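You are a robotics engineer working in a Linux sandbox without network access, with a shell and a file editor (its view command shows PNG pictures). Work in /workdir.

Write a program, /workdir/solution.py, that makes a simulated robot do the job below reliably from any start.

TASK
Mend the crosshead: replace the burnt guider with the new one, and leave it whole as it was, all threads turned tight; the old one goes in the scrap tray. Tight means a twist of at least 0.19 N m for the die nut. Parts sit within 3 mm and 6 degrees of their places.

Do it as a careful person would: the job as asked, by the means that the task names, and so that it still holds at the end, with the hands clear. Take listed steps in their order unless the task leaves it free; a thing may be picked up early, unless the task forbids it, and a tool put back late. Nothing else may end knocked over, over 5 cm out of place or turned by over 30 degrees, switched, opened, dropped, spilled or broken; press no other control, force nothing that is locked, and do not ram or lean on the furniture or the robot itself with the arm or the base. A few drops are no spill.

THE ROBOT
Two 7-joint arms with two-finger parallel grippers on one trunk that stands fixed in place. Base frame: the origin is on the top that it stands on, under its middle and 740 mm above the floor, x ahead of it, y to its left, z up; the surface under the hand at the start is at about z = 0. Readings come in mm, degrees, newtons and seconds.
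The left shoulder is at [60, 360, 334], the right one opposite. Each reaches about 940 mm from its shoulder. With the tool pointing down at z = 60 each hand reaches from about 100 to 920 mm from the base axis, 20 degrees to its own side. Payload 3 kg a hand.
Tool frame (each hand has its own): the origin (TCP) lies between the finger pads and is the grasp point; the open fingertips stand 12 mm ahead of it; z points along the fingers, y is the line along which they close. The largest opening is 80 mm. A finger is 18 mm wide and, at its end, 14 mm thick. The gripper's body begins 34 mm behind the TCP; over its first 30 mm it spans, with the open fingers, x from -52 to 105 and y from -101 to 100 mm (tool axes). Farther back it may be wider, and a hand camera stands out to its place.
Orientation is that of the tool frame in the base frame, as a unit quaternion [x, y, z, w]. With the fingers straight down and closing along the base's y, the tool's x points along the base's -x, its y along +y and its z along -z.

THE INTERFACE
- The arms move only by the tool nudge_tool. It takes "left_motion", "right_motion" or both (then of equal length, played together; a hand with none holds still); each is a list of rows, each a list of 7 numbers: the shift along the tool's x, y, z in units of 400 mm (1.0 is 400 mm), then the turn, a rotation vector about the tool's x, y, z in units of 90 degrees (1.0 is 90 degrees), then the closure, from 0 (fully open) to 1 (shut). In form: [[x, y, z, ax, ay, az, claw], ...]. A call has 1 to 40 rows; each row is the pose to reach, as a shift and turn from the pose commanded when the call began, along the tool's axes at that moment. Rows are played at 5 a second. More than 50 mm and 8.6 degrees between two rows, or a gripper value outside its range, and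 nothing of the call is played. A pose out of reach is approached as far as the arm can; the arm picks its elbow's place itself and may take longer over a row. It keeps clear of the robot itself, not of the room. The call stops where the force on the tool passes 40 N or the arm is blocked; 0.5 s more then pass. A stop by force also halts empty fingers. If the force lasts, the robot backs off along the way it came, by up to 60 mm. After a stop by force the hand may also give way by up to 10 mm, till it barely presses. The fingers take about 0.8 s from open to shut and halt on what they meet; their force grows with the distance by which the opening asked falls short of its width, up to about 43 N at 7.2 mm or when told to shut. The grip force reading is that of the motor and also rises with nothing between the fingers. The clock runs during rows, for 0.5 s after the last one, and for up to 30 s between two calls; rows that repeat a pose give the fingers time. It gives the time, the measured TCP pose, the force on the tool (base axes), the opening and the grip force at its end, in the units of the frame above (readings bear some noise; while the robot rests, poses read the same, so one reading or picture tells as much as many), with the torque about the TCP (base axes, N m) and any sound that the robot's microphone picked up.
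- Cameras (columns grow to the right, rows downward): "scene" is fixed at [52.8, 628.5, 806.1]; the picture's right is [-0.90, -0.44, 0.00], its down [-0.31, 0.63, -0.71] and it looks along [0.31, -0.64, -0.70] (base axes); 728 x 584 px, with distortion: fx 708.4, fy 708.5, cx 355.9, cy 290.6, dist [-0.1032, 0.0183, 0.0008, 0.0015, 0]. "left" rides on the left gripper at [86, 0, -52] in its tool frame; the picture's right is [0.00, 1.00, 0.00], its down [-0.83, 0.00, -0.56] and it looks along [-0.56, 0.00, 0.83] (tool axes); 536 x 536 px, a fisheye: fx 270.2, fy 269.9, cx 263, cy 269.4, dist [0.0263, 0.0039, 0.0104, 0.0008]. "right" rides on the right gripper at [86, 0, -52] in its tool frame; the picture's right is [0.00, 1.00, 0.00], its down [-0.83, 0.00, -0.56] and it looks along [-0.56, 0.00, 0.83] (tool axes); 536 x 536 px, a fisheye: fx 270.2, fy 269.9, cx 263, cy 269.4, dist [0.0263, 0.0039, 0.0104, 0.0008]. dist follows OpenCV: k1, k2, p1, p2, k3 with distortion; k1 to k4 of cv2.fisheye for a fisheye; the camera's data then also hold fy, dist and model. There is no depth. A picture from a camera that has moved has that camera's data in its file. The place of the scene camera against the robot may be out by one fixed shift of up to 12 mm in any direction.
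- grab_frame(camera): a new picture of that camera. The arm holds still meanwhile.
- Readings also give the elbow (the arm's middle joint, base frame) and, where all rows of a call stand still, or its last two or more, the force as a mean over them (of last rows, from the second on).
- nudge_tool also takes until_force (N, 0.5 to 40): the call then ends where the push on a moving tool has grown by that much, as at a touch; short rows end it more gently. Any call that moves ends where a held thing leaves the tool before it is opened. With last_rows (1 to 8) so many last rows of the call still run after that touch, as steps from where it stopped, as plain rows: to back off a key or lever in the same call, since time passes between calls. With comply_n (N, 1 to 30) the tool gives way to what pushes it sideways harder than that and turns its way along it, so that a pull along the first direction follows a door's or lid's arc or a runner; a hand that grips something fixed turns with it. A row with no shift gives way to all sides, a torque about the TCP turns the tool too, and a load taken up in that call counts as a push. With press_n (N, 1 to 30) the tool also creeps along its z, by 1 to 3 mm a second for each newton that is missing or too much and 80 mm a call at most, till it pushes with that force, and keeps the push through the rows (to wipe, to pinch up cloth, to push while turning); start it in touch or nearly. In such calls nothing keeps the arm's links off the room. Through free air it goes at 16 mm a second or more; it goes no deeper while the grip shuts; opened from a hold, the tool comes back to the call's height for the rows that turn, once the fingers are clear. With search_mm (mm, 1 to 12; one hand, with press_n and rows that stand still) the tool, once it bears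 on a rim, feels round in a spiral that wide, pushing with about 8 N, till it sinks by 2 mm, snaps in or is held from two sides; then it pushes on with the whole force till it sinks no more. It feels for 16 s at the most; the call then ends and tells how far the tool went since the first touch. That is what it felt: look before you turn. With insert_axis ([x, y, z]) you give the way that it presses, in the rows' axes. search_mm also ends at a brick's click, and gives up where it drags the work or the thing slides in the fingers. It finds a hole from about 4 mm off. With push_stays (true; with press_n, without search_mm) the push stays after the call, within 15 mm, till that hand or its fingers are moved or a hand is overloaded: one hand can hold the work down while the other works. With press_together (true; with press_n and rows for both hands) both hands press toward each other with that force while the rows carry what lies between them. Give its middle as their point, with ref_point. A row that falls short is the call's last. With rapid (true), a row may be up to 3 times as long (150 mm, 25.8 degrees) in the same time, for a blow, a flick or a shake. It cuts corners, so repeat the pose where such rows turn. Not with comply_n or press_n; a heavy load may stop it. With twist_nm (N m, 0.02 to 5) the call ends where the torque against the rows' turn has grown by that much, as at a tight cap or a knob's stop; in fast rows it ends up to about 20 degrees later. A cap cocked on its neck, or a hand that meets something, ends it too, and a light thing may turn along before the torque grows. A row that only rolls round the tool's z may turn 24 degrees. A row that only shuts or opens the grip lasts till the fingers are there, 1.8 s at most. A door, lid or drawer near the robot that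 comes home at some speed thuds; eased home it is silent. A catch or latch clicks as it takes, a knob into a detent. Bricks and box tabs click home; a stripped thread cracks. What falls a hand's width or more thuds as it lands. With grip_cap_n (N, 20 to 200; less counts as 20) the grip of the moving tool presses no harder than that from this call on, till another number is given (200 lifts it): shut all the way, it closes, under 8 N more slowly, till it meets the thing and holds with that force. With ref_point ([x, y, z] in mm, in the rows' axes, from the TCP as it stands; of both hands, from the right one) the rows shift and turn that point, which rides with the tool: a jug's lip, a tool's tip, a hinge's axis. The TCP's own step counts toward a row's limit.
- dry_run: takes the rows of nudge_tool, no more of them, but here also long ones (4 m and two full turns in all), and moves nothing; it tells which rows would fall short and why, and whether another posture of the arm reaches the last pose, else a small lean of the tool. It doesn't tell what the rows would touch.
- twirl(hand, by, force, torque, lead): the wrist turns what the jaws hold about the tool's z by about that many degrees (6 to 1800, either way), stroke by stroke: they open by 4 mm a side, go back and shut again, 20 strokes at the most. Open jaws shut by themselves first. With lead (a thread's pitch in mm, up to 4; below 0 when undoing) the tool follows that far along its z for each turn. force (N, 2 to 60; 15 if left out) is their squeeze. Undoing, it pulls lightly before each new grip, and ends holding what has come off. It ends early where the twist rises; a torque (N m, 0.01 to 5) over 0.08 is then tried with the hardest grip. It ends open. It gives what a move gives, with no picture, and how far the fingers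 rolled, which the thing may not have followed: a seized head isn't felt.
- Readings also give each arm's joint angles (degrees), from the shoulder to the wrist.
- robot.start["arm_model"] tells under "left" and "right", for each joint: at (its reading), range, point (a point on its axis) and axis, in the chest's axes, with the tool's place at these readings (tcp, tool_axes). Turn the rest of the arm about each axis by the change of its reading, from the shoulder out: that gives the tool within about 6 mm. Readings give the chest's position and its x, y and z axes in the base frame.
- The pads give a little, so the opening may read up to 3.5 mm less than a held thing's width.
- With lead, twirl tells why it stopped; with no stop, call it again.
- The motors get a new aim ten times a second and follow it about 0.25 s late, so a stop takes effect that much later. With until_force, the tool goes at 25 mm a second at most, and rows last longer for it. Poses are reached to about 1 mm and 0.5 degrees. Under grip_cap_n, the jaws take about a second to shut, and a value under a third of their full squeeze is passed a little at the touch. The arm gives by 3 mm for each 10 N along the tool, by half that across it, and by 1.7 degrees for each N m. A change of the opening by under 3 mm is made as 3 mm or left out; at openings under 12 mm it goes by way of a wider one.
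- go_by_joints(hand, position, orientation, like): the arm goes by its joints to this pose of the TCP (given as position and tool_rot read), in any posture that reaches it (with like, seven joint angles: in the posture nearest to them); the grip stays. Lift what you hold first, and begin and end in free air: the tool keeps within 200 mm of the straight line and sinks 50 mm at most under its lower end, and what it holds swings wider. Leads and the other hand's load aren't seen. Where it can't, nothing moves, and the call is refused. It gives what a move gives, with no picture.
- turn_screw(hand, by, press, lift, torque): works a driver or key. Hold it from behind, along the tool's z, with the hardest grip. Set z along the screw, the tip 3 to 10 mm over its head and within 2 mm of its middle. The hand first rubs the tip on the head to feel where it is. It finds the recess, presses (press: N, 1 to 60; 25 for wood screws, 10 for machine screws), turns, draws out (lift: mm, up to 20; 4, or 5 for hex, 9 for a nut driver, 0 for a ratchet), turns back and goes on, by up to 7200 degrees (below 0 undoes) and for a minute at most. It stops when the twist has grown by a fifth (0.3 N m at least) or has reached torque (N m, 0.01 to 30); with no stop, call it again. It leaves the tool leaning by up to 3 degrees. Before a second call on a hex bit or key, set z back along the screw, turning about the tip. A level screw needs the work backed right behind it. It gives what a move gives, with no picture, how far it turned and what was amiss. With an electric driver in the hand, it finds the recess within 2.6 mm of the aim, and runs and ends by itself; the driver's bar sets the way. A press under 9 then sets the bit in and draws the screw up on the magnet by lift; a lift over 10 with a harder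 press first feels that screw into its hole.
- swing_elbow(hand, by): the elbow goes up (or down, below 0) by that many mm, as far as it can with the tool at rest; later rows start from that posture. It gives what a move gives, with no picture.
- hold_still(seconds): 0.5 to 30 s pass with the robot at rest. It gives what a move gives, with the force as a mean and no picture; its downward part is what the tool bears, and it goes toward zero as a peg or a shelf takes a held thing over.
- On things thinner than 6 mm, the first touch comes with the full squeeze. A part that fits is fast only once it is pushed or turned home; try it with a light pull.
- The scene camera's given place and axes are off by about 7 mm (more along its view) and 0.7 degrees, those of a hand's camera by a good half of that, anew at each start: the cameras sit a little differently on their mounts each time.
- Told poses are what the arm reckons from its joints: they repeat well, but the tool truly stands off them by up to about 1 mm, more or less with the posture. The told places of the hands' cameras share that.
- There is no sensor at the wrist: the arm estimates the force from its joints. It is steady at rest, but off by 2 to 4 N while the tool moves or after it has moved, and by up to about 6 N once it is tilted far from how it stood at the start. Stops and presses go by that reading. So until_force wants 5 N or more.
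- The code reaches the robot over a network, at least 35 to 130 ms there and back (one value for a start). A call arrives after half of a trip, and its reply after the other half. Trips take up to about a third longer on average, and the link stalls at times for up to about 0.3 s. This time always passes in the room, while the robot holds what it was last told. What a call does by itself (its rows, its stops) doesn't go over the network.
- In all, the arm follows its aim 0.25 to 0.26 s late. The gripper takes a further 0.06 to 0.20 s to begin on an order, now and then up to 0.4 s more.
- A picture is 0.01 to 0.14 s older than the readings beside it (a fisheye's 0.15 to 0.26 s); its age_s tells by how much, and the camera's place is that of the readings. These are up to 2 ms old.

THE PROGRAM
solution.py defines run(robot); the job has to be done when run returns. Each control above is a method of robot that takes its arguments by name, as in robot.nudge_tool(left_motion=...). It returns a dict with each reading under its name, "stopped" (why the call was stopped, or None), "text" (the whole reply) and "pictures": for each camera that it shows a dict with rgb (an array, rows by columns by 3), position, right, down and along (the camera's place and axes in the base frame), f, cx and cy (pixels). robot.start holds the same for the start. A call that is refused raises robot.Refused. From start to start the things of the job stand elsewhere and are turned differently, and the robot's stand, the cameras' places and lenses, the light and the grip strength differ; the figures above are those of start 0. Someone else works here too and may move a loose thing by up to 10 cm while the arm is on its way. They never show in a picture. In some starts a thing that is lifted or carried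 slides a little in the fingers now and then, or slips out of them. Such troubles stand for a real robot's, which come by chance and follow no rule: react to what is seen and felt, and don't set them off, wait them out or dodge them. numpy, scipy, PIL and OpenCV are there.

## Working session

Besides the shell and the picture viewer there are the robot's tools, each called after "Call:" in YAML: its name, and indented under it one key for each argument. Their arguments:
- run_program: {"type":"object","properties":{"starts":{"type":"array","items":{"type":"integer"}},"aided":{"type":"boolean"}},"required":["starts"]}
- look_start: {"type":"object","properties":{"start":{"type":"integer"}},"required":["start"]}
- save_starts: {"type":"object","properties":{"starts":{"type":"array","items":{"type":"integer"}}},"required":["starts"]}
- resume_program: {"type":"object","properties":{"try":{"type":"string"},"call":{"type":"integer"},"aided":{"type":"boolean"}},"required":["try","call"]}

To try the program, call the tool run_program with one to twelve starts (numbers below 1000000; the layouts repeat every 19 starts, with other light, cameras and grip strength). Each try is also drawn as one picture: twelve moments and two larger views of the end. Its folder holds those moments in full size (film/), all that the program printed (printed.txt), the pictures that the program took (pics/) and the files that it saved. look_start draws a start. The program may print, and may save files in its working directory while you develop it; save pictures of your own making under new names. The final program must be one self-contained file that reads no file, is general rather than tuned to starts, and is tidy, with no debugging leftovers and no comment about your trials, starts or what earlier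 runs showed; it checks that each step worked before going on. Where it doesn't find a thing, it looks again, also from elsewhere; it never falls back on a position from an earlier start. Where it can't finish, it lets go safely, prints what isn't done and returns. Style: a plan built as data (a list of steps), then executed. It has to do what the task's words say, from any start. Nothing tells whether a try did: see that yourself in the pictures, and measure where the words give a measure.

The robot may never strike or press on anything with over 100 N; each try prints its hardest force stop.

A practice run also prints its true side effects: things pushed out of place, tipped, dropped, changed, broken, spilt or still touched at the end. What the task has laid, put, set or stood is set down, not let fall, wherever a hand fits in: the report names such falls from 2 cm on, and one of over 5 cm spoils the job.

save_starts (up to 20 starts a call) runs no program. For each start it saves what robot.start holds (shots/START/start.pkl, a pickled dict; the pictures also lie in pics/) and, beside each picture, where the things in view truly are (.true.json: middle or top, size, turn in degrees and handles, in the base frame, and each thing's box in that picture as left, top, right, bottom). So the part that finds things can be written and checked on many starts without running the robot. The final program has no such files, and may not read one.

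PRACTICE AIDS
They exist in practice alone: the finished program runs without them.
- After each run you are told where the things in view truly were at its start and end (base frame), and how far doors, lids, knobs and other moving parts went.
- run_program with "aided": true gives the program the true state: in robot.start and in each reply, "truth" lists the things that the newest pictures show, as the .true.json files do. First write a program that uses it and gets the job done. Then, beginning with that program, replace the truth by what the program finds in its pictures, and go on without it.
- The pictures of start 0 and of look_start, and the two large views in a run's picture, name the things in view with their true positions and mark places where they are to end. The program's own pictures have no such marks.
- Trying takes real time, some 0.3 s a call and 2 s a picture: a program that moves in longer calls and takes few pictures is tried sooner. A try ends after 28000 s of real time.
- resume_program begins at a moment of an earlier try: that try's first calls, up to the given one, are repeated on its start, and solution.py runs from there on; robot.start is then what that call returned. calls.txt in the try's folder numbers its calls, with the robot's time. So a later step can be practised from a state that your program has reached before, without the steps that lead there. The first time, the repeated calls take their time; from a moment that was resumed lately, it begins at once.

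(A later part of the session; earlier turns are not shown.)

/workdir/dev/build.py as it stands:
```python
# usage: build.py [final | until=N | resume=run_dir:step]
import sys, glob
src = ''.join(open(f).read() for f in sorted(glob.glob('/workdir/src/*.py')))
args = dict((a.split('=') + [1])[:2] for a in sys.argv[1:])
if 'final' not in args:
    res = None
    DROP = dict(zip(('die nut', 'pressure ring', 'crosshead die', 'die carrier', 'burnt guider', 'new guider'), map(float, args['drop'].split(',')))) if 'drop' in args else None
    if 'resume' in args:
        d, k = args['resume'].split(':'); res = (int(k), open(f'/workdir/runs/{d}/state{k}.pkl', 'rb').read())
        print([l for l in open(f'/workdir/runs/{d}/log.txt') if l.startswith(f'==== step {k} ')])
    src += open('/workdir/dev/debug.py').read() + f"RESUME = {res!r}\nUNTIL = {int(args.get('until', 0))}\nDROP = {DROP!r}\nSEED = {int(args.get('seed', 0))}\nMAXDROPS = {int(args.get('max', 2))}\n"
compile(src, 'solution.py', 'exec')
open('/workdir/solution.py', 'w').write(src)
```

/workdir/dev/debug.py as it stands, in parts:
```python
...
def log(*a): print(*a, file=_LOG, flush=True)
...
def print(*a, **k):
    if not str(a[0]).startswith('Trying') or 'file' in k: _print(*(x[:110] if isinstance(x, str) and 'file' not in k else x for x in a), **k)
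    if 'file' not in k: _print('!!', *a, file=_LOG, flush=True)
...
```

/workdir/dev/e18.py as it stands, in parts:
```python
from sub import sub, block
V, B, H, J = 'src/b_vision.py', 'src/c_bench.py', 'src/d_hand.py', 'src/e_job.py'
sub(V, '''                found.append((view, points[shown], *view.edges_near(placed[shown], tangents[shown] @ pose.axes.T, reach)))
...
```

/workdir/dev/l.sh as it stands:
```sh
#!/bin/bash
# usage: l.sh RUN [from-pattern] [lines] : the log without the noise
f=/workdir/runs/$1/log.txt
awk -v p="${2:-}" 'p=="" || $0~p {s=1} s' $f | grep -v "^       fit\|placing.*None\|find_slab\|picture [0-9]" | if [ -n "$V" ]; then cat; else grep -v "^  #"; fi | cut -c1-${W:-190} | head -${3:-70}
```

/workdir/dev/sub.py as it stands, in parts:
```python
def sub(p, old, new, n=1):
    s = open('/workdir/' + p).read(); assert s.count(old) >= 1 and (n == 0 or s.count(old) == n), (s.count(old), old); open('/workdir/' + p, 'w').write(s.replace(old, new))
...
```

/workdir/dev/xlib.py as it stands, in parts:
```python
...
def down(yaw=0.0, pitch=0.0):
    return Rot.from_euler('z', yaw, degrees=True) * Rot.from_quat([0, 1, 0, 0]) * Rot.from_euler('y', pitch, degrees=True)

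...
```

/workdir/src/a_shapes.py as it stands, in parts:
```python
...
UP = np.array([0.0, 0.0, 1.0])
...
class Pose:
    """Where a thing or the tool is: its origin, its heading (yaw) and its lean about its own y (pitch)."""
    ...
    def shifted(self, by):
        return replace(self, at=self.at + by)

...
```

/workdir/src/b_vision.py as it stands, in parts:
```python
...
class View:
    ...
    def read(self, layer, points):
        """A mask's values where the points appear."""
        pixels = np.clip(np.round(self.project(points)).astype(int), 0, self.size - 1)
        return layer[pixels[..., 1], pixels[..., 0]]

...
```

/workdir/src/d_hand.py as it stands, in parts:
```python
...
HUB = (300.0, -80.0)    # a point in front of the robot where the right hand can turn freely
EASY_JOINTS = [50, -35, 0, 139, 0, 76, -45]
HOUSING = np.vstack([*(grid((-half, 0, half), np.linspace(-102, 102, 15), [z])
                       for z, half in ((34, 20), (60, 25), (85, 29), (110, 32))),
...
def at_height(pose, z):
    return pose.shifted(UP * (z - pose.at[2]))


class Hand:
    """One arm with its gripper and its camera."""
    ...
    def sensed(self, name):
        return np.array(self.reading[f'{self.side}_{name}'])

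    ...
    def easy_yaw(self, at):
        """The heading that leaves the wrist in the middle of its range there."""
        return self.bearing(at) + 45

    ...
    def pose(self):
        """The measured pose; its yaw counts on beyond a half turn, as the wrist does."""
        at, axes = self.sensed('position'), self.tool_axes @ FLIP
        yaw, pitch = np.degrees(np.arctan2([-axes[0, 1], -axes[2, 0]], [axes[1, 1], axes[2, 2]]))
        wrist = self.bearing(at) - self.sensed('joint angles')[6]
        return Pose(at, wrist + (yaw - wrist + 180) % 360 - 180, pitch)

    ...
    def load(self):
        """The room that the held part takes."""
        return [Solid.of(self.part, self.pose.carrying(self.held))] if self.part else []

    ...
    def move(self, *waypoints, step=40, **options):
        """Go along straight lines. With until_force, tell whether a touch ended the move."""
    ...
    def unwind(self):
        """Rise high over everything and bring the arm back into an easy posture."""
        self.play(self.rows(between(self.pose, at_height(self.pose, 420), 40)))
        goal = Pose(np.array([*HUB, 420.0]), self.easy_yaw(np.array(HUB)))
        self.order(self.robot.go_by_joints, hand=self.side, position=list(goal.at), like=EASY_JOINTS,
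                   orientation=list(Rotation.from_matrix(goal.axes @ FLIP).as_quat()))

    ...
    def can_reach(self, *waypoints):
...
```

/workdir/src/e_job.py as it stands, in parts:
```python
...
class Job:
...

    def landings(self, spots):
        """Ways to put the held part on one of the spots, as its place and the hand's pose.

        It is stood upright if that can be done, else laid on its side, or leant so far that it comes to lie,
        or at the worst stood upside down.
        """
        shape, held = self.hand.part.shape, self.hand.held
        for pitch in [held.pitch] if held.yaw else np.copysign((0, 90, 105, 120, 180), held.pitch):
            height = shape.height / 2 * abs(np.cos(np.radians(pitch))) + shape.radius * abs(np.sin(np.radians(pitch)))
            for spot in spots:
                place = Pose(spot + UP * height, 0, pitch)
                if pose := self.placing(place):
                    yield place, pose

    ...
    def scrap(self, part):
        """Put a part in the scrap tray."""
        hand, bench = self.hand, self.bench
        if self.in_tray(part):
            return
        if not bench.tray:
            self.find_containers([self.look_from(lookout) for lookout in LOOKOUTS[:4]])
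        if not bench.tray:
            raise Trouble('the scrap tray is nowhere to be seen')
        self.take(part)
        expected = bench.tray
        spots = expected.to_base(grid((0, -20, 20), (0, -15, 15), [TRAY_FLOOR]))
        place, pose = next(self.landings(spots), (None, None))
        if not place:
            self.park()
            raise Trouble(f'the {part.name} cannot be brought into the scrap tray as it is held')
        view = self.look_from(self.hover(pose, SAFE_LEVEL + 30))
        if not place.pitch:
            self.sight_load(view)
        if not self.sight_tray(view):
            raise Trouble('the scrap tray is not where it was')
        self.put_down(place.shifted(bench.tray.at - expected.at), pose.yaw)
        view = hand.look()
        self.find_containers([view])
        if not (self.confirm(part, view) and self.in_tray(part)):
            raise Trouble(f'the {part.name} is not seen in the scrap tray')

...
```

```bash
cd /workdir && V=1 W=420 dev/l.sh 040_start395 "==== step 6" 62; echo ------; V=1 W=420 dev/l.sh 040_start414 "==== step 6" 75 | tail -42
```

```text
==== step 6 put the burnt guider in the scrap tray (after call 113, t 226.0)
>> take  burnt guider
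    choose_grasp  burnt guider P([254.6   0.6  74. ] y0 p0.0) -> G(P([254.6   0.6 106. ] y105 p0.0) o46 held P([  0.   0. -32.] y0 p0.0))
  #116 r t233.0 n25  p[254.6, -0.4, 156.0] y105 p-0.2 F[-0.9, 1.7, -0.6] Mz0.01 w45.5 f0.0 q[52, -4, 9, 154, 1, 29, -44]  
    sight_head   -> P([254.7   0.4   0. ] y0 p0.0)
    height_on_head  burnt guider  -> 0.14
    sight_head   -> P([254.7   0.4   0. ] y0 p0.0)
  #118 r t234.4 n2  p[254.2, 0.6, 156.2] y105 p-0.2 F[-0.8, 1.8, -0.4] Mz0.03 w45.5 f0.2 q[52, -4, 9, 154, 1, 29, -44]  
  #119 r t237.2 n3 {'until_force': 8} p[254.9, 0.2, 106.6] y105 p0.3 F[-0.3, 1.4, -1.0] Mz-0.05 w45.5 f0.0 q[51, 4, 9, 154, -2, 21, -41]  
  #120 r t238.5 n1 {'grip_cap_n': 200} p[254.9, 0.2, 106.6] y105 p0.3 F[-0.3, 1.4, -0.9] Mz-0.06 w17.2 f29.5 q[51, 4, 9, 154, -2, 21, -41]  
  #121 r t239.7 n3  p[254.7, -0.0, 131.6] y105 p0.3 F[-0.5, 0.7, -1.2] Mz-0.07 w17.2 f30.1 q[51, 0, 10, 154, 0, 25, -43]  
      T burnt guider [255, 0, 124] y-90 t0
    placing  P([ 325.1 -249.2   29. ] y0 p0.0) -> P([ 325.1 -249.2   36. ] y150 p0.0)
   dry runs short: 6
  #130 r t244.7 n16  p[325.9, -249.0, 141.5] y150 p-0.2 F[-2.1, 1.3, -1.7] Mz-0.07 w17.2 f29.9 q[58, -28, -48, 173, -40, 33, -100]  
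      T burnt guider [326, -249, 133] y-45 t1
    fit_load  burnt guider P([  0.   0. -32.] y0 p0.0) True -> Fit([-0.3 -0.2 -0.  -0. ] m0.71)
    fit_load  burnt guider P([  0.   0. -32.] y0 p0.0) False -> Fit([ 0.5 -0.2 -0.2 -1.9] m0.75)
  #132 r t246.5 n2  p[321.6, -248.7, 141.1] y150 p0.1 F[-1.2, 0.1, -2.4] Mz-0.14 w17.2 f29.9 q[63, -32, -55, 173, -48, 35, -95]  
      T burnt guider [322, -249, 133] y-45 t0
  #133 r t249.8 n5 {'until_force': 7} p[322.1, -248.0, 75.9] y150 p0.1 F[-1.7, 0.3, -1.7] Mz0.01 w17.2 f30.3 q[88, -6, -76, 173, -37, 9, -101]  ["right hand out of reach, approached as far as the arm can: row 4 (row 4: the arm would meet the robot's body; short by 15.0 mm and 0.0 degrees)"]
      T burnt guider [322, -248, 68] y-45 t0
!! Trying again: the arm falls short of its aim.
>> recover  the arm falls short of its aim
  #134 r t252.3 n9  p[322.5, -249.1, 420.0] y150 p-0.3 F[-1.7, 1.2, -3.1] Mz0.03 w17.2 f30.0 q[65, -60, -28, 147, -24, 89, -99]  
      T burnt guider [322, -249, 412] y-45 t1
  #135 r t254.4 n0 UNWIND p[300.3, -79.5, 420.0] y95 p-0.2 F[-0.7, 2.0, -0.4] Mz-0.02 w17.2 f29.9 q[50, -34, 0, 138, 0, 75, -44]  
      T burnt guider [300, -79, 412] y-101 t0
>> take  burnt guider
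    placing  P([ 322.1 -248.7   29. ] y0 p-0.0) -> P([ 322.3 -248.4   36. ] y30 p0.0)
  #138 r t259.1 n17  p[320.6, -249.9, 142.7] y30 p0.2 F[-0.1, 0.8, -2.0] Mz0.03 w17.2 f29.8 q[63, -32, -55, 173, -48, 36, 24]  
      T burnt guider [321, -250, 135] y-165 t0
    fit_load  burnt guider P([ -0.3  -0.2 -32. ] y0 p-0.0) True -> Fit([ 0.6  1.  -0.  -0. ] m0.83)
    fit_load  burnt guider P([ -0.3  -0.2 -32. ] y0 p-0.0) False -> Fit([ 0.9  1.  -0.2 -0.1] m0.84)
  #140 r t260.7 n2  p[321.5, -249.5, 142.6] y30 p0.3 F[-0.7, 1.4, -1.8] Mz-0.01 w17.2 f30.1 q[63, -32, -55, 173, -47, 36, 24]  
  #141 r t264.0 n5 {'until_force': 7} p[322.1, -250.3, 75.6] y30 p-0.1 F[-0.4, 0.9, -1.9] Mz0.03 w17.2 f29.8 q[87, -5, -76, 173, -37, 9, 18]  ["right hand out of reach, approached as far as the arm can: row 4 (row 4: the arm would meet the robot's body; short by 15.0 mm and 0.0 degrees)"]
      T burnt guider [322, -250, 67] y-166 t0
!! Trying again: the arm falls short of its aim.
>> recover  the arm falls short of its aim
  #142 r t266.6 n9  p[322.4, -250.2, 419.7] y30 p-0.1 F[-0.5, 1.2, -3.6] Mz-0.03 w17.2 f29.8 q[65, -60, -28, 147, -24, 89, 21]  
      T burnt guider [323, -250, 412] y-166 t1
  #143 r t269.0 n0 UNWIND p[300.1, -79.8, 420.3] y94 p0.2 F[-0.7, 0.8, -2.2] Mz-0.05 w17.2 f30.0 q[50, -34, -1, 138, 0, 76, -44]  
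      T burnt guider [300, -80, 412] y-101 t0
>> take  burnt guider
    placing  P([ 321.7 -248.8   29. ] y0 p-0.0) -> P([ 321.8 -249.7   36.1] y30 p0.0)
  #146 r t273.6 n17  p[323.4, -248.7, 140.9] y30 p-0.1 F[-0.6, 1.8, -1.9] Mz0.01 w17.2 f30.1 q[61, -30, -53, 173, -45, 34, 22]  
      T burnt guider [323, -249, 133] y-165 t1
    fit_load  burnt guider P([  0.4   0.8 -32.1] y0 p-0.0) True -> Fit([ 0.1  0.1 -0.  -0. ] m0.79)
    fit_load  burnt guider P([  0.4   0.8 -32.1] y0 p-0.0) False -> Fit([-2.2  0.2  1.  -3.3] m0.82)
  #148 r t275.5 n2  p[321.7, -249.0, 140.7] y30 p-0.1 F[-0.6, 2.3, -1.2] Mz0.0 w17.2 f30.4 q[63, -31, -55, 173, -47, 35, 24]  
  #149 r t278.8 n5 {'until_force': 7} p[320.9, -250.0, 76.7] y30 p-0.1 F[-0.5, 0.1, -2.3] Mz0.02 w17.2 f29.9 q[85, -6, -75, 173, -39, 9, 19]  ["right hand out of reach, approached as far as the arm can: row 4 (row 4: the arm would meet the robot's body; short by 16.0 mm and 0.0 degrees)"]
      T burnt guider [321, -250, 69] y-165 t1
!! Trying again: the arm falls short of its aim.
>> recover  the arm falls short of its aim
  #150 r t281.3 n9  p[322.5, -249.5, 420.5] y30 p0.1 F[-0.9, 1.1, -1.6] Mz-0.05 w17.2 f29.8 q[65, -60, -28, 147, -24, 89, 20]  
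      T burnt guider [323, -250, 412] y-165 t0
  #151 r t283.7 n0 UNWIND p[300.2, -80.2, 420.4] y94 p0.0 F[-1.5, -0.3, -0.4] Mz-0.05 w17.2 f29.8 q[50, -34, 0, 138, 0, 75, -44]  
      T burnt guider [300, -80, 412] y-101 t0
>> take  burnt guider
    placing  P([ 321.5 -248.6   29. ] y0 p-0.0) -> P([ 321.5 -249.6   36.1] y30 p0.0)
  #154 r t288.4 n17  p[319.9, -249.5, 141.8] y30 p0.1 F[1.0, -0.1, -1.6] Mz-0.02 w17.2 f29.9 q[63, -32, -56, 173, -48, 36, 25]  
      T burnt guider [320, -250, 134] y-165 t0
------
==== step 6 put the burnt guider in the scrap tray (after call 127, t 236.4)
>> take  burnt guider
    choose_grasp  burnt guider P([254.5  -0.5  74. ] y-0 p0.0) -> G(P([254.5  -0.5 106. ] y105 p0.0) o46 held P([  0.   0. -32.] y0 p0.0))
  #130 r t243.4 n26  p[255.3, 0.7, 155.2] y105 p-0.2 F[1.4, 0.7, 0.8] Mz-0.03 w45.8 f0.0 q[50, -4, 10, 154, 2, 29, -45]  
    sight_head   -> P([254.8  -1.    0. ] y-0 p0.0)
    height_on_head  burnt guider  -> 0.39
    sight_head   -> P([254.8  -1.    0. ] y-0 p0.0)
  #132 r t244.7 n2  p[255.0, -1.4, 155.2] y105 p-0.2 F[0.1, 1.6, 1.2] Mz-0.02 w45.8 f0.0 q[50, -4, 10, 154, 2, 29, -45]  
  #133 r t247.4 n3 {'until_force': 8} p[254.7, -1.5, 105.8] y105 p0.2 F[0.5, -0.4, 1.5] Mz0.21 w45.8 f0.0 q[50, 4, 10, 154, -2, 20, -41]  
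  #134 r t248.6 n1 {'grip_cap_n': 200} p[254.8, -1.5, 105.9] y105 p0.2 F[0.7, 0.1, 0.7] Mz0.16 w16.9 f30.4 q[50, 4, 10, 154, -2, 20, -40]  
  #135 r t249.7 n3  p[254.4, -1.7, 132.3] y105 p0.2 F[-0.6, 0.0, -1.2] Mz-0.16 w16.9 f30.4 q[50, 0, 11, 154, 0, 25, -42]  
      T burnt guider [254, -1, 125] y-90 t1
    placing  P([ 323.7 -250.5   29. ] y0 p0.0) -> P([ 323.7 -250.5   36. ] y30 p0.0)
  #138 r t254.2 n16  p[324.8, -250.1, 142.5] y30 p-0.1 F[0.4, -0.1, -0.1] Mz0.1 w16.9 f30.0 q[-14, -29, 50, 173, 43, 34, -36]  
      T burnt guider [326, -249, 135] y-164 t0
    fit_load  burnt guider P([  0.   0. -32.] y0 p0.0) True -> Fit([1.6 0.4 0.1 0. ] m0.67)
    fit_load  burnt guider P([  0.   0. -32.] y0 p0.0) False -> Fit([-0.1  0.5  1.  -1.5] m0.74)
  #140 r t255.6 n2  p[320.4, -250.8, 141.9] y30 p0.1 F[-1.3, 0.6, -0.6] Mz-0.04 w16.9 f30.0 q[-18, -33, 56, 173, 49, 36, -38]  
      T burnt guider [321, -250, 135] y-165 t1
  #141 r t260.3 n5 {'until_force': 7} p[320.0, -250.8, 60.5] y30 p-0.1 F[0.0, 0.3, 0.0] Mz0.13 w16.9 f30.1 q[-54, -40, 102, 166, 87, 39, -63]  
      T burnt guider [321, -250, 53] y-164 t0
  #142 r t262.7 n9 {'until_force': 7} p[320.3, -251.1, 38.2] y30 p0.1 F[0.0, 0.2, -0.9] Mz0.15 w16.9 f30.0 q[-60, -42, 111, 164, 93, 39, -67]  
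      T burnt guider [321, -251, 31] y-164 t1
  #143 r t264.2 n7 {'until_force': 7} p[320.4, -251.3, 36.3] y30 p-0.0 F[0.0, 0.1, 0.6] Mz0.1 w16.9 f30.3 q[-61, -43, 111, 164, 94, 39, -67] stopped in row 5 (right hand): the force on the tool changed by as much as was asked; the commanded pose now lies on the row's lin 
      T burnt guider [321, -251, 29] y-164 t0
  #144 r t265.2 n1  p[320.4, -251.3, 36.3] y30 p-0.0 F[0.1, -0.3, 0.0] Mz0.11 w31.0 f0.1 q[-61, -43, 111, 164, 94, 39, -67]  
  #145 r t266.5 n4  p[319.9, -250.7, 93.1] y30 p0.1 F[0.8, -0.3, 0.5] Mz-0.16 w31.0 f0.1 q[-42, -40, 89, 169, 77, 41, -56]  
    near burnt guider P([ 321.6 -250.2    4. ] y30 p0.0) -> P([ 321.2 -250.7    4. ] y30 p0.0) 0.77
!! The crosshead is mended.
!! cpu 42 calls 146 pics 18
```

```bash
cd /workdir && python - <<'E'
import json,glob,numpy as np
for s in range(19):
    d={}
    for f in glob.glob(f'shots/{s}/**/*.true.json',recursive=True):
        j=json.load(open(f))
        for t in (j if isinstance(j,list) else j.get('things',[])):
            d[t['name']]=t
    out=[]
    for n in ('scrap','new guider','die nut'):
        t=d.get(n)
        if t:
            p=t.get('centre') or t.get('top') or t.get('middle')
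            out.append(f"{n} {np.round(p[:2])} r{np.hypot(p[0]-60,p[1]+360):.0f} b{np.degrees(np.arctan2(p[1]+360,p[0]-60)):.0f}")
    print(s,'; '.join(out))
E
# has the tray ever been moved?
python - <<'E'
import glob,re,numpy as np
n=0
for f in sorted(glob.glob('/workdir/runs/*/log.txt')):
    t=open(f).read()
    for name in ('scrap tray',):
        ps=[list(map(int,m.split(','))) for m in re.findall(name+r' \[([-\d, ]+)\] y',t)]
        if ps:
            n+=1
            d=np.linalg.norm(np.array(ps)-ps[0],axis=1).max()
            if d>8: print(f,name,ps[0],ps[-1],round(d))
print(n)
E
```

```text
0 scrap [362. -37.] r442 b47; new guider [219. 127.] r512 b72; die nut [305. 150.] r566 b64
1 scrap [ 284. -112.] r334 b48; new guider [302.  85.] r507 b61; die nut [205. 150.] r530 b74
2 scrap [ 328. -117.] r362 b42; new guider [260.  37.] r445 b63; die nut [255. 150.] r546 b69
3 scrap [ 311. -203.] r296 b32; new guider [155. -38.] r336 b74; die nut [255.  50.] r454 b65
4 scrap [ 369. -164.] r366 b32; new guider [ 329. -267.] r285 b19; die nut [305.   0.] r435 b56
5 scrap [364. -88.] r408 b42; new guider [301.  36.] r464 b59; die nut [305. 150.] r566 b64
6 scrap [358. -43.] r435 b47; new guider [ 270. -140.] r304 b46; die nut [255. 100.] r500 b67
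7 scrap [ 300. -116.] r342 b45; new guider [193.  61.] r442 b72; die nut [205. 150.] r530 b74
8 scrap [ 349. -205.] r328 b28; new guider [358. -66.] r419 b45; die nut [305.  50.] r478 b59
9 scrap [ 89. 122.] r483 b87; new guider [343.  72.] r516 b57; die nut [255. 200.] r593 b71
10 scrap [ 415. -111.] r434 b35; new guider [453. 121.] r621 b51; die nut [305. 150.] r566 b64
11 scrap [172. -68.] r313 b69; new guider [359. -11.] r460 b49; die nut [305. 100.] r521 b62
12 scrap [330. -11.] r441 b52; new guider [186. 153.] r528 b76; die nut [255. 200.] r593 b71
13 scrap [321. -98.] r370 b45; new guider [151. -37.] r336 b74; die nut [255.  50.] r454 b65
14 scrap [ 364. -118.] r389 b39; new guider [427.  66.] r562 b49; die nut [305. 150.] r566 b64
15 scrap [ 322. -249.] r285 b23; new guider [ 146. -116.] r259 b71; die nut [255.   0.] r409 b62
16 scrap [ 287. -119.] r331 b47; new guider [  99. -186.] r178 b77; die nut [255.  50.] r454 b65
17 scrap [307.   7.] r442 b56; new guider [201. 114.] r495 b73; die nut [255. 200.] r593 b71
18 scrap [ 397. -158.] r393 b31; new guider [174. -41.] r339 b70; die nut [305. 100.] r521 b62
/workdir/runs/020_start82/log.txt scrap tray [358, -43, 18] [365, -55, 18] 14
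/workdir/runs/020_start96/log.txt scrap tray [284, -112, 18] [287, -125, 18] 13
109
```

```bash
cd /workdir && cat src/c_bench.py | sed -n 1,140p; grep -n "def \|^class \|^[A-Z_, ]* = " src/a_shapes.py
```

```text
# ----------------------------------------------------------------------------------------------- bench

@dataclass
class Solid:
    """Room that is taken: a box with rounded upright edges. A plain one is told from the parts by its colour."""
    pose: Pose
    half: tuple
    top: float
    rounding: float = 0.0
    plain: bool = False

    @classmethod
    def of(cls, part, pose):
        return cls(pose, (0, 0), part.shape.height, part.shape.radius)

    def distance(self, points):
        own = self.pose.to_own(points)
        aside = np.linalg.norm(np.maximum(abs(own[..., :2]) - self.half, 0), axis=-1) - self.rounding
        return np.maximum(aside, np.maximum(own[..., 2] - self.top, -own[..., 2]))

    def covers(self, eye, points, margin):
        """Which points lie behind it for this eye."""
        x, y = np.add(self.half, self.rounding)
        heights = self.pose.to_base(grid((-x, x), (-y, y), (0, self.top)))[:, 2]
        covered = np.zeros(len(points), bool)
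        low, high = max(heights.min(), 0), min(heights.max(), eye[2])
        for level in np.linspace(low, high, int(np.clip((high - low) / 6, 3, 20))):
            share = np.minimum((level - points[:, 2:]) / np.maximum(eye[2] - points[:, 2:], 1), 1)
            covered |= (share[:, 0] >= 0) & (self.distance(points + share * (eye - points)) <= margin)
        return covered


class Bench:
    """What stands where."""

    def __init__(self):
        self.head = self.tray = self.holder = self.leaflet = None
        self.fitted = [BURNT, CARRIER, DIE, RING, NUT]
        self.loose = {}         # part: its pose
        self.missing = {}       # part: the point near which it was last
        self.nut_tight = True

    def seat(self, part):
        return self.head.shifted(UP * (NUT_TIGHT if part is NUT and self.nut_tight else part.seat))

    def upright(self):
        """The leaflet, if there is one, with the room behind it."""
        if not self.leaflet:
            return []
        leaning = replace(self.leaflet, pitch=LEAFLET_LEAN).moved(LEAFLET_DEPTH / 2, 0)
        return [Solid(leaning, (LEAFLET_DEPTH / 2, LEAFLET_WIDTH / 2 + 35), LEAFLET_HEIGHT / leaning.axis[2])]

    def furniture(self):
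        """All but the crosshead and the parts."""
        solids = [Solid(Pose(np.array([*at, 0.0])), (0, 0), top, radius) for at, radius, top in ROBOT_FEET]
        if self.tray:
            x, y = TRAY.half
            solids.append(Solid(self.tray, (x, y), TRAY_FLOOR, plain=True))
            for side in (-1, 1):
                solids.append(Solid(self.tray.moved(side * (x - 2), 0), (2, y), TRAY.top, plain=True))
                solids.append(Solid(self.tray.moved(0, side * (y - 2)), (x, 2), TRAY.top, plain=True))
        if self.holder:
            solids.append(Solid(self.holder, HOLDER.half, HOLDER.top))
        return solids + self.upright()

    def fixture(self):
        """The crosshead's flange, terminal box, body, stub, plate and bolts."""
        head = self.head
        return [Solid(head.moved(44, 0, 15), (44, 28), 60), Solid(head.moved(0, 54, 25), (20, 14), 37),
                Solid(head, (0, 0), 72, 42), Solid(head, (0, 0), STUB_TOP, 21),
                Solid(head, PLATE.half, PLATE.top, plain=True),
                *(Solid(head.moved(*bolt), (0, 0), 18, 8) for bolt in BOLTS)]

    def parts(self, without=()):
        places = {part: self.seat(part) for part in self.fitted} | self.loose
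        return [Solid.of(part, pose) for part, pose in places.items() if part not in without]

    def solids(self, without=()):
        return self.furniture() + self.fixture() + self.parts(without)

    def stack_top(self):
        return max([STUB_TOP] + [self.seat(part).at[2] + part.shape.height for part in self.fitted])

    def over_head(self, at):
        return np.linalg.norm((at - self.head.at)[:2]) < 35

    def clear_level(self, at):
        """A height from which the hand can come down on a loose part here."""
        return self.stack_top() + 45 if self.over_head(at) else SAFE_LEVEL + 1

    def ground(self, at):
        """The height at which a thing rests here."""
        for pose, slab, top in ((self.tray, TRAY, TRAY_FLOOR), (self.holder, HOLDER, HOLDER.top),
                                (self.head, PLATE, PLATE.top)):
            if pose and (abs(pose.to_own(at)[:2]) < slab.half).all():
                return top
        return 0.0


def behind(solids, margin=0.5):
    """The test, for fit_shape, whether points lie behind any of these solids."""
    return lambda view, points: np.any([solid.covers(view.eye, points, margin) for solid in solids] or False, axis=0)


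def clearance(solids, points):
    """The least distance of the points from the solids and from the bench."""
    return min([points[..., 2].min(), *(solid.distance(points).min() for solid in solids)])


def settle(views, shape, guess, hidden=None, middle=0.0, turns=True, spread=5):
    """Fit a resting thing: it may shift on its ground and turn about the point `middle` of its own z."""
    def place(values):
        turned = replace(guess, yaw=guess.yaw + values[2])
        return turned.shifted([*values[:2], 0] + middle * (guess.axis - turned.axis))

    return fit_shape(views, shape, place, (spread, spread, 10 if turns else 0.01), hidden, (8, 6, 4, 3, 2, 1.5))


def best_first(rated):
    return sorted(rated, key=lambda entry: -entry[1])


class Finder:
    """Looks for one loose part in pictures. Its results are a pose and how sure that is, from 0 to 1."""
    SECTORS = 8

    def __init__(self, part, bench, views):
        self.part, self.bench, self.views = part, bench, views
        self.solids = bench.solids(without=[part])
        self.hidden = behind(self.solids)

    def foreign(self, view):
        """The pixels whose colour the part cannot have."""
        colours = view.colours
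        return ~colours['brass'] if self.part.brass else colours['mat'] | colours['blue'] | colours['red']

    def seeds(self, view):
        """Every third pixel of the patches that the known things do not account for."""
13:UP = np.array([0.0, 0.0, 1.0])
16:class Trouble(Exception):
20:class Dropped(Trouble):
24:class Unreachable(Trouble):
28:class GiveUp(Exception):
32:def turn(axis, degrees):
40:def grid(*axes):
45:def circle(radius, z, count, centre=(0.0, 0.0)):
52:def line(start, end, spacing):
61:class Pose:
68:    def axes(self):
72:    def axis(self):
76:    def lies(self):
79:    def shifted(self, by):
82:    def moved(self, x, y, z=0.0):
86:    def to_base(self, points):
89:    def to_own(self, points):
92:    def carrying(self, held):
99:class Turned:
104:    CELL = 0.25
106:    def __init__(self, section):
117:    def contains(self, points):
122:    def hides(self, points, eye):
131:    def outline(self, eye):
148:    def edges(self, eye):
155:class Slab:
158:    def __init__(self, length, width, top, upper_only=False):
161:    def outline(self, eye):
171:    def edges(self, eye):
175:class Mounted(Turned):
178:    def outline(self, eye):
183:class Part:
193:    def width(self):
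196:    def middle(self, pose):
199:    def posed(self, middle, yaw, pitch):
202:    def both_ways(self, pose):
207:GUIDER = Turned([(0, 0, 0), (5.8, 0, 1), (5.8, 10, 0), (8.2, 10, 1), (9, 11.5, 0), (9, 30, 2), (2.4, 50, 1),
209:BODY_SIDE = [(0, 12, 0), (42, 12, 0), (42, 70, 0), (40, 72, 0), (21, 72, 0)]
211:NUT = Part('die nut', Turned([(21.5, 0, 1), (26, 0, 1), (26, 71, 1), (25, 72, 0), (12, 72, 1), (12, 65, 0),
213:RING = Part('pressure ring', Turned([(8.5, 0, 0), (19, 0, 1), (19, 10.7, 1), (8.5, 11, 1)]),
215:DIE = Part('crosshead die', Turned([(7, 0, 1), (13, 0, 1), (13, 20, 1), (7.6, 20, 0), (7.6, 34, 1), (1.2, 34, 1),
217:CARRIER = Part('die carrier', Turned([(10, 0, 1), (13.7, 0, 1), (13.7, 5, 0), (19, 5, 1), (19, 35.5, 1), (13.3, 36, 1),
219:BURNT = Part('burnt guider', GUIDER, seat=74, tips_at=20)
220:NEW = Part('new guider', GUIDER, seat=74, tips_at=20, brass=True)
222:NUT_TIGHT, NUT_GROOVE, STUB_TOP = 79.0, 65.7, 90.0
223:WHOLE_HEAD = Mounted(BODY_SIDE + [(21, 79, 0), (26, 79, 0), (26, 150, 1), (25, 151, 0), (12, 151, 1), (12, 144, 0),
225:BARE_HEAD = Mounted(BODY_SIDE + [(21, 90, 1), (14.2, 90, 1), (14.2, 84, 0), (6.1, 84, 1), (6.1, 74, 0), (0, 74, 0)])
227:PLATE = Slab(119.4, 149.6, 11.5)
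228:BOLTS = grid((-45, 45), (-60, 60))
229:TRAY, TRAY_FLOOR = Slab(120, 100, 35), 4
230:HOLDER = Slab(84, 44, 20, upper_only=True)
231:LEAFLET_DEPTH, LEAFLET_WIDTH, LEAFLET_HEIGHT, LEAFLET_LEAN = 150, 420, 265, 34
232:ROBOT_FEET = [((30, 360), 115, 30), ((30, -360), 115, 30), ((50, 360), 85, 330), ((50, -360), 85, 330),
234:WORK_MIDDLE, WORK_EXTENT = (350, 0), (330, 440)
235:SAFE_LEVEL = 80         # nothing loose on the bench is as tall as this
```

```bash
cd /workdir && cat src/a_shapes.py src/b_vision.py src/c_bench.py src/d_hand.py > solution.py && cat >> solution.py <<'E'

def run(robot):
    h, o = Hand(robot, 'right'), Hand(robot, 'left')
    o.move(Pose(np.array([300.0, 560.0, 400.0])))
    f = open('log.txt', 'w')
    def q(): return [int(a) for a in h.sensed('joint angles')]
    for name, like in (('up', [50, -35, 0, 139, 0, 76, -45]), ('out25', [28, -37, 25, 139, 15, 78, -50]), ('out50', [5, -45, 50, 139, 32, 82, -60])):
        EASY_JOINTS[:] = like
        line = []
        for r, b in ((285, 23), (250, 23), (210, 23), (285, -10), (285, 45), (240, 45), (400, 20)):
            h.unwind(); q0 = q()
            at = np.array([60 + r * np.cos(np.radians(b)), -360 + r * np.sin(np.radians(b)), 52.0])
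            goal = Pose(at, h.easy_yaw(at) - 30)
            hover = at_height(goal, 140)
            ok0 = h.can_reach(goal.shifted(UP * 70), goal)
            res = 'ok'
            try:
                h.move(at_height(goal, 420), hover, step=25); q1 = q()
                ok1 = h.can_reach(goal)
                h.move(goal, step=25, until_force=7)
            except Trouble as t:
                res = 'SHORT'
            print(name, r, b, q0, 'dry', ok0, ok1, q1, res, q(), h.pose.at.round(), h.reading.get(f'right_elbow'), file=f, flush=True)
    h.unwind()
E
```

```text
(no output)
```

Call:
run_program:
  starts: [395]
  aided: true

```text
start 395: the program ran to its end; ended at 263 s after 111 calls; force stops 0; side effects: none; picture: runs/041_start395/film.png
truly, at the start (base frame, mm): new guider middle [146.0, -116.0, 25.0], turned -142.0 degrees; crosshead die middle [255.0, 0.0, 130.0], turned -90.0 degrees; pressure ring middle [255.0, 0.0, 139.0], turned -90.0 degrees; die nut middle [255.0, 0.0, 115.0], turned -90.0 degrees; scrap top [322.0, -249.0, 4.0], turned -89.0 degrees; leaflet middle [560.0, -79.0, 133.0], turned -100.0 degrees
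truly, at the end (base frame, mm): new guider middle [146.0, -116.0, 25.0], turned -142.0 degrees; crosshead die middle [255.0, 0.0, 130.0], turned -90.0 degrees; pressure ring middle [255.0, 0.0, 139.0], turned -90.0 degrees; die nut middle [255.0, 0.0, 115.0], turned -90.0 degrees; scrap top [322.0, -249.0, 4.0], turned -89.0 degrees; leaflet middle [560.0, -79.0, 133.0], turned -100.0 degrees; scrap tray middle [322.0, -249.0, 18.0], turned -89.0 degrees
```

```bash
cd /workdir && cat runs/041_start395/log.txt
```

```text
up 285 23 [50, -34, 0, 138, 0, 75, -44] dry True False [63, -31, -54, 173, -47, 35, 15] SHORT [89, -5, -77, 173, -33, 8, 7] [ 322. -249.   74.] [140.1, -371.1, 650.1]
up 250 23 [50, -34, -1, 138, 0, 76, -44] dry False False [63, -31, -54, 173, -47, 35, 15] SHORT [-34, -98, 78, 173, 79, 99, -65] [ 292. -262.  176.] [-155.9, -117.0, 301.8]
up 210 23 [50, -34, 0, 138, 0, 75, -44] dry False False [63, -31, -54, 173, -47, 35, 15] SHORT [-30, -98, 52, 173, 53, 102, -63] [ 255. -278.  258.] [-181.0, -139.8, 337.1]
up 285 -10 [50, -34, 0, 138, 0, 75, -44] dry True False [30, -30, -55, 173, -47, 34, 16] SHORT [54, -5, -76, 173, -35, 9, 9] [ 341. -409.   76.] [119.0, -415.8, 650.0]
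up 285 45 [50, -34, -1, 138, 0, 76, -44] dry True True [4, -31, 54, 173, 46, 34, -45] ok [-37, -36, 107, 165, 87, 34, -73] [ 262. -158.   52.] [-57.1, -171.0, 574.0]
up 240 45 [50, -34, 0, 138, 0, 76, -44] dry False True [4, -31, 54, 173, 46, 34, -45] SHORT [-11, -98, 69, 173, 70, 100, -66] [ 232. -190.  209.] [-235.0, -220.1, 316.0]
up 400 20 [50, -34, 0, 138, 0, 76, -44] dry True True [27, -2, -8, 156, 0, 26, -14] ok [27, 6, -7, 155, 2, 18, -17] [ 437. -222.   93.] [166.2, -315.9, 640.0]
out25 285 23 [25, -37, 19, 138, 11, 77, -56] dry True True [-17, -31, 55, 173, 48, 35, -46] ok [-58, -38, 107, 165, 88, 36, -72] [ 322. -249.   52.] [13.0, -134.9, 565.9]
out25 250 23 [24, -36, 19, 138, 11, 77, -56] dry False True [-17, -31, 55, 173, 48, 35, -46] SHORT [-33, -98, 78, 173, 79, 99, -65] [ 292. -262.  175.] [-157.1, -117.9, 302.2]
out25 210 23 [25, -37, 19, 138, 11, 77, -56] dry False True [-17, -31, 55, 173, 48, 35, -46] SHORT [-31, -98, 52, 173, 53, 102, -64] [ 256. -278.  259.] [-180.0, -138.0, 335.1]
out25 285 -10 [25, -37, 19, 138, 11, 77, -56] dry True True [-50, -32, 55, 173, 47, 36, -46] ok [-90, -40, 106, 165, 89, 38, -72] [ 341. -410.   52.] [139.9, -136.0, 557.9]
out25 285 45 [25, -37, 19, 138, 11, 77, -56] dry True True [6, -30, 53, 173, 46, 34, -45] ok [-37, -35, 107, 165, 87, 33, -72] [ 261. -159.   52.] [-51.9, -172.8, 577.3]
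out25 240 45 [24, -36, 19, 138, 11, 77, -56] dry False True [6, -30, 53, 173, 46, 34, -45] SHORT [-11, -98, 69, 173, 70, 100, -65] [ 232. -189.  209.] [-234.9, -219.9, 317.0]
out25 400 20 [25, -37, 19, 138, 11, 77, -56] dry True True [2, -2, 18, 156, 2, 26, -16] ok [2, 6, 16, 156, -5, 17, -10] [ 436. -223.   92.] [172.9, -332.1, 638.9]
out50 285 23 [-4, -48, 39, 136, 28, 84, -72] dry True True [-21, -34, 61, 172, 52, 38, -49] ok [-58, -37, 107, 165, 88, 35, -73] [ 323. -248.   52.] [16.0, -137.0, 568.1]
out50 250 23 [-4, -48, 39, 136, 28, 84, -72] dry False True [-21, -34, 61, 172, 52, 38, -49] SHORT [-33, -98, 76, 173, 77, 100, -65] [ 290. -262.  182.] [-157.0, -117.9, 303.9]
out50 210 23 [-4, -48, 39, 137, 28, 84, -72] dry False True [-21, -34, 61, 172, 52, 38, -49] SHORT [-31, -98, 52, 173, 53, 102, -64] [ 255. -278.  258.] [-179.0, -137.9, 335.9]
out50 285 -10 [-4, -48, 39, 136, 28, 84, -72] dry True True [-48, -28, 52, 173, 44, 33, -44] ok [-93, -33, 108, 165, 86, 31, -72] [ 341. -410.   52.] [151.0, -168.1, 582.0]
out50 285 45 [-4, -48, 39, 136, 28, 84, -72] dry True True [-8, -46, 72, 171, 65, 49, -57] ok [-39, -32, 109, 165, 85, 30, -71] [ 262. -158.   51.] [-37.0, -176.8, 585.9]
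out50 240 45 [0, -46, 37, 137, 26, 82, -70] dry False True [-8, -46, 72, 171, 65, 49, -57] SHORT [-11, -98, 68, 173, 69, 101, -65] [ 229. -189.  209.] [-234.9, -221.0, 316.1]
out50 400 20 [-4, -47, 39, 136, 28, 84, -72] dry True True [-51, -9, 75, 155, 20, 28, -29] ok [-95, -13, 121, 154, 32, 21, -38] [ 437. -224.   93.] [140.0, -252.1, 632.0]
```

```bash
cd /workdir/dev && python - <<'E'
from sub import sub
sub('src/d_hand.py', "EASY_JOINTS = [50, -35, 0, 139, 0, 76, -45]\n",
    "EASY_JOINTS = [28, -37, 25, 139, 15, 78, -50]   # with the elbow on this side the hand gets closest to its shoulder\n")
sub('src/e_job.py', '''    def landings(self, spots):
        """Ways to put the held part on one of the spots, as its place and the hand's pose.

        It is stood upright if that can be done, else laid on its side, or leant so far that it comes to lie,
        or at the worst stood upside down.
        """
        shape, held = self.hand.part.shape, self.hand.held
        for pitch in [held.pitch] if held.yaw else np.copysign((0, 90, 105, 120, 180), held.pitch):''',
'''    def landings(self, spots, leans=()):
        """Ways to put the held part on one of the spots, as its place and the hand's pose.

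        It is stood upright if that can be done, else with one of the leans, else laid on its side, or leant so far
        that it comes to lie, or at the worst stood upside down.
        """
        shape, held = self.hand.part.shape, self.hand.held
        for pitch in [held.pitch] if held.yaw else np.copysign((0, *leans, 90, 105, 120, 180), held.pitch):''')
sub('src/e_job.py', "next(self.landings(spots), (None, None))", "next(self.landings(spots, leans=(20, 35)), (None, None))")
E
cd .. && python dev/build.py
```

```text
(no output)
```

Call:
run_program:
  starts: [395,381,471,478,472,479]
  aided: true

```text
start 395: the program ran to its end; ended at 525 s after 312 calls; force stops 1, the hardest at 40 N; side effects: none; picture: runs/042_start395/film.png
truly, at the start (base frame, mm): new guider middle [146.0, -116.0, 25.0], turned -142.0 degrees; crosshead die middle [255.0, 0.0, 130.0], turned -90.0 degrees; pressure ring middle [255.0, 0.0, 139.0], turned -90.0 degrees; die nut middle [255.0, 0.0, 115.0], turned -90.0 degrees; scrap top [322.0, -249.0, 4.0], turned -89.0 degrees; leaflet middle [560.0, -79.0, 133.0], turned -100.0 degrees
truly, at the end (base frame, mm): crosshead die middle [255.0, -1.0, 130.0], turned -89.0 degrees; pressure ring middle [255.0, -1.0, 139.0], turned -90.0 degrees; die nut middle [255.0, 0.0, 115.0], turned -104.0 degrees; burnt guider middle [321.0, -250.0, 29.0], turned -165.0 degrees; scrap top [322.0, -249.0, 4.0], turned -89.0 degrees; leaflet middle [560.0, -79.0, 133.0], turned -100.0 degrees; scrap tray middle [322.0, -249.0, 18.0], turned -89.0 degrees
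The crosshead is mended.
cpu 61 calls 312 pics 34

start 381: the program ran to its end; ended at 495 s after 294 calls; force stops 0; side effects: none; picture: runs/042_start381/film.png
truly, at the start (base frame, mm): new guider middle [302.0, 85.0, 9.0], turned -82.0 degrees; crosshead die middle [205.0, 150.0, 130.0], turned -90.0 degrees; pressure ring middle [205.0, 150.0, 139.0], turned -90.0 degrees; die nut middle [205.0, 150.0, 115.0], turned -90.0 degrees; scrap top [284.0, -112.0, 4.0], turned -93.0 degrees; leaflet middle [459.0, 51.0, 133.0], turned -88.0 degrees
truly, at the end (base frame, mm): new guider middle [205.0, 150.0, 99.0], turned 110.0 degrees; crosshead die middle [206.0, 149.0, 130.0], turned -89.0 degrees; pressure ring middle [206.0, 149.0, 139.0], turned -90.0 degrees; die nut middle [205.0, 150.0, 115.0], turned -98.0 degrees; burnt guider middle [283.0, -113.0, 29.0], turned -120.0 degrees; scrap top [284.0, -112.0, 4.0], turned -93.0 degrees; leaflet middle [459.0, 51.0, 133.0], turned -88.0 degrees; scrap tray middle [284.0, -112.0, 18.0], turned -93.0 degrees
The crosshead is mended.
cpu 47 calls 294 pics 33

start 471: the program ran to its end; ended at 490 s after 303 calls; force stops 2, the hardest at 45 N; side effects: none; picture: runs/042_start471/film.png
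truly, at the start (base frame, mm): new guider middle [146.0, -116.0, 25.0], turned -142.0 degrees; crosshead die middle [255.0, 0.0, 130.0], turned -90.0 degrees; pressure ring middle [255.0, 0.0, 139.0], turned -90.0 degrees; die nut middle [255.0, 0.0, 115.0], turned -90.0 degrees; scrap top [322.0, -249.0, 4.0], turned -89.0 degrees; leaflet middle [560.0, -79.0, 133.0], turned -100.0 degrees; scrap tray middle [322.0, -249.0, 18.0], turned -89.0 degrees
truly, at the end (base frame, mm): new guider middle [255.0, 0.0, 99.0], turned -127.0 degrees; crosshead die middle [255.0, -1.0, 130.0], turned -90.0 degrees; pressure ring middle [255.0, -1.0, 139.0], turned -90.0 degrees; die nut middle [255.0, 0.0, 115.0], turned -98.0 degrees; burnt guider middle [323.0, -249.0, 29.0], turned -165.0 degrees; scrap top [322.0, -249.0, 4.0], turned -89.0 degrees; leaflet middle [560.0, -79.0, 133.0], turned -100.0 degrees; scrap tray middle [322.0, -249.0, 18.0], turned -89.0 degrees
The crosshead is mended.
cpu 42 calls 303 pics 33

start 478: the program ran to its end; ended at 492 s after 278 calls; force stops 0; side effects: none; picture: runs/042_start478/film.png
truly, at the start (base frame, mm): crosshead die middle [255.0, 50.0, 130.0], turned -90.0 degrees; pressure ring middle [255.0, 50.0, 139.0], turned -90.0 degrees; die nut middle [255.0, 50.0, 115.0], turned -90.0 degrees; scrap top [311.0, -203.0, 4.0], turned 82.0 degrees; leaflet middle [552.0, 125.0, 133.0], turned -83.0 degrees; scrap tray middle [311.0, -203.0, 18.0], turned 82.0 degrees
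truly, at the end (base frame, mm): crosshead die middle [255.0, 50.0, 130.0], turned -90.0 degrees; pressure ring middle [256.0, 49.0, 139.0], turned -90.0 degrees; die nut middle [255.0, 50.0, 115.0], turned -101.0 degrees; burnt guider middle [310.0, -204.0, 29.0], turned -120.0 degrees; scrap top [311.0, -202.0, 4.0], turned 82.0 degrees; leaflet middle [552.0, 125.0, 133.0], turned -83.0 degrees; scrap tray middle [311.0, -202.0, 18.0], turned 82.0 degrees
The crosshead is mended.
cpu 59 calls 278 pics 33

start 472: the program ran to its end; ended at 508 s after 314 calls; force stops 0; side effects: none; picture: runs/042_start472/film.png
truly, at the start (base frame, mm): new guider middle [99.0, -186.0, 25.0], turned 130.0 degrees; crosshead die middle [255.0, 50.0, 130.0], turned -90.0 degrees; pressure ring middle [255.0, 50.0, 139.0], turned -90.0 degrees; die nut middle [255.0, 50.0, 115.0], turned -90.0 degrees; scrap top [287.0, -119.0, 4.0], turned 108.0 degrees; leaflet middle [516.0, 141.0, 133.0], turned -98.0 degrees
truly, at the end (base frame, mm): crosshead die middle [255.0, 49.0, 130.0], turned -90.0 degrees; pressure ring middle [255.0, 49.0, 139.0], turned -89.0 degrees; die nut middle [255.0, 50.0, 115.0], turned -85.0 degrees; burnt guider middle [286.0, -120.0, 29.0], turned -150.0 degrees; scrap top [287.0, -119.0, 4.0], turned 108.0 degrees; scrap tray middle [287.0, -119.0, 18.0], turned 108.0 degrees; leaflet middle [516.0, 141.0, 133.0], turned -98.0 degrees
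The crosshead is mended.
cpu 55 calls 314 pics 33

start 479: the program ran to its end; ended at 493 s after 286 calls; force stops 0; side effects: none; picture: runs/042_start479/film.png
truly, at the start (base frame, mm): new guider middle [329.0, -267.0, 25.0], turned -64.0 degrees; crosshead die middle [305.0, 0.0, 130.0], turned -90.0 degrees; pressure ring middle [305.0, 0.0, 139.0], turned -90.0 degrees; die nut middle [305.0, 0.0, 115.0], turned -90.0 degrees; scrap top [369.0, -164.0, 4.0], turned -172.0 degrees; leaflet middle [584.0, -3.0, 133.0], turned -86.0 degrees; scrap tray middle [369.0, -164.0, 18.0], turned -172.0 degrees
truly, at the end (base frame, mm): crosshead die middle [305.0, -1.0, 130.0], turned -90.0 degrees; pressure ring middle [306.0, -1.0, 139.0], turned -90.0 degrees; die nut middle [305.0, 0.0, 115.0], turned -98.0 degrees; burnt guider middle [367.0, -165.0, 29.0], turned -120.0 degrees; scrap top [369.0, -164.0, 4.0], turned -172.0 degrees; scrap tray middle [369.0, -164.0, 18.0], turned -172.0 degrees; leaflet middle [584.0, -3.0, 133.0], turned -86.0 degrees
The crosshead is mended.
cpu 60 calls 286 pics 33
```

```bash
cd /workdir && grep -H "^!!" runs/042_*/log.txt | cut -c1-150; echo; grep -H "40 N\|passed" runs/042_*/log.txt | cut -c1-330; echo; for r in runs/042_*; do echo $r; grep -B4 "twist_home" $r/log.txt | grep -o "Mz[-0-9.]*\|twist_home.*" | tr '\n' ' '; echo; done
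```

```text
runs/042_start381/log.txt:!! The crosshead is mended.
runs/042_start381/log.txt:!! cpu 47 calls 294 pics 33
runs/042_start395/log.txt:!! Trying again: the arm falls short of its aim.
runs/042_start395/log.txt:!! The crosshead is mended.
runs/042_start395/log.txt:!! cpu 61 calls 312 pics 34
runs/042_start471/log.txt:!! The crosshead is mended.
runs/042_start471/log.txt:!! cpu 42 calls 303 pics 33
runs/042_start472/log.txt:!! Trying again: the arm falls short of its aim.
runs/042_start472/log.txt:!! The crosshead is mended.
runs/042_start472/log.txt:!! cpu 55 calls 314 pics 33
runs/042_start478/log.txt:!! The crosshead is mended.
runs/042_start478/log.txt:!! cpu 59 calls 278 pics 33
runs/042_start479/log.txt:!! The crosshead is mended.
runs/042_start479/log.txt:!! cpu 60 calls 286 pics 33

runs/042_start395/log.txt:  #265 r t437.9 n8 {'until_force': 7} p[254.9, 0.1, 137.6] y105 p-0.3 F[-1.7, 0.4, -3.6] Mz-0.04 w51.8 f29.3 q[40, -1, 20, 154, 1, 26, -44] stopped in row 4 (right hand): the force on the tool passed its limit at 40 N (the readings are from after the stop); the commande 
runs/042_start471/log.txt:  #26 r t63.8 n1  p[255.6, -0.2, 131.8] y-4 p-0.2 F[-0.7, -1.5, 1.5] Mz-0.05 w51.5 f38.5 q[-26, -1, 88, 154, 1, 25, 64] stopped in row 1 (right hand): the force on the tool passed its limit at 45 N (the readings are from after the stop); the commande 
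runs/042_start471/log.txt:  #254 r t400.4 n7 {'until_force': 7} p[255.3, -1.4, 137.6] y105 p0.1 F[-0.4, 4.9, -6.5] Mz0.09 w51.8 f39.4 q[13, -1, 48, 154, 3, 26, -45] stopped in row 4 (right hand): the force on the tool passed its limit at 40 N (the readings are from after the stop); the commande 

runs/042_start381
Mz-0.02 Mz-0.09 Mz0.02 Mz-0.03 twist_home  -0.12 -> False Mz-0.3 Mz0.27 Mz0.42 Mz0.74 twist_home  -0.11 -> True 
runs/042_start395
Mz-0.14 Mz0.34 Mz0.7 Mz0.72 twist_home  0.02 -> True 
runs/042_start471
Mz0.2 Mz0.36 Mz0.54 Mz0.43 twist_home  0.02 -> True 
runs/042_start472
Mz0.22 Mz0.2 Mz0.26 Mz0.81 twist_home  -0.11 -> True 
runs/042_start478
Mz-0.29 Mz0.24 Mz0.41 Mz0.6 twist_home  -0.02 -> True 
runs/042_start479
Mz-0.21 Mz0.28 Mz0.47 Mz0.65 twist_home  -0.01 -> True 
```

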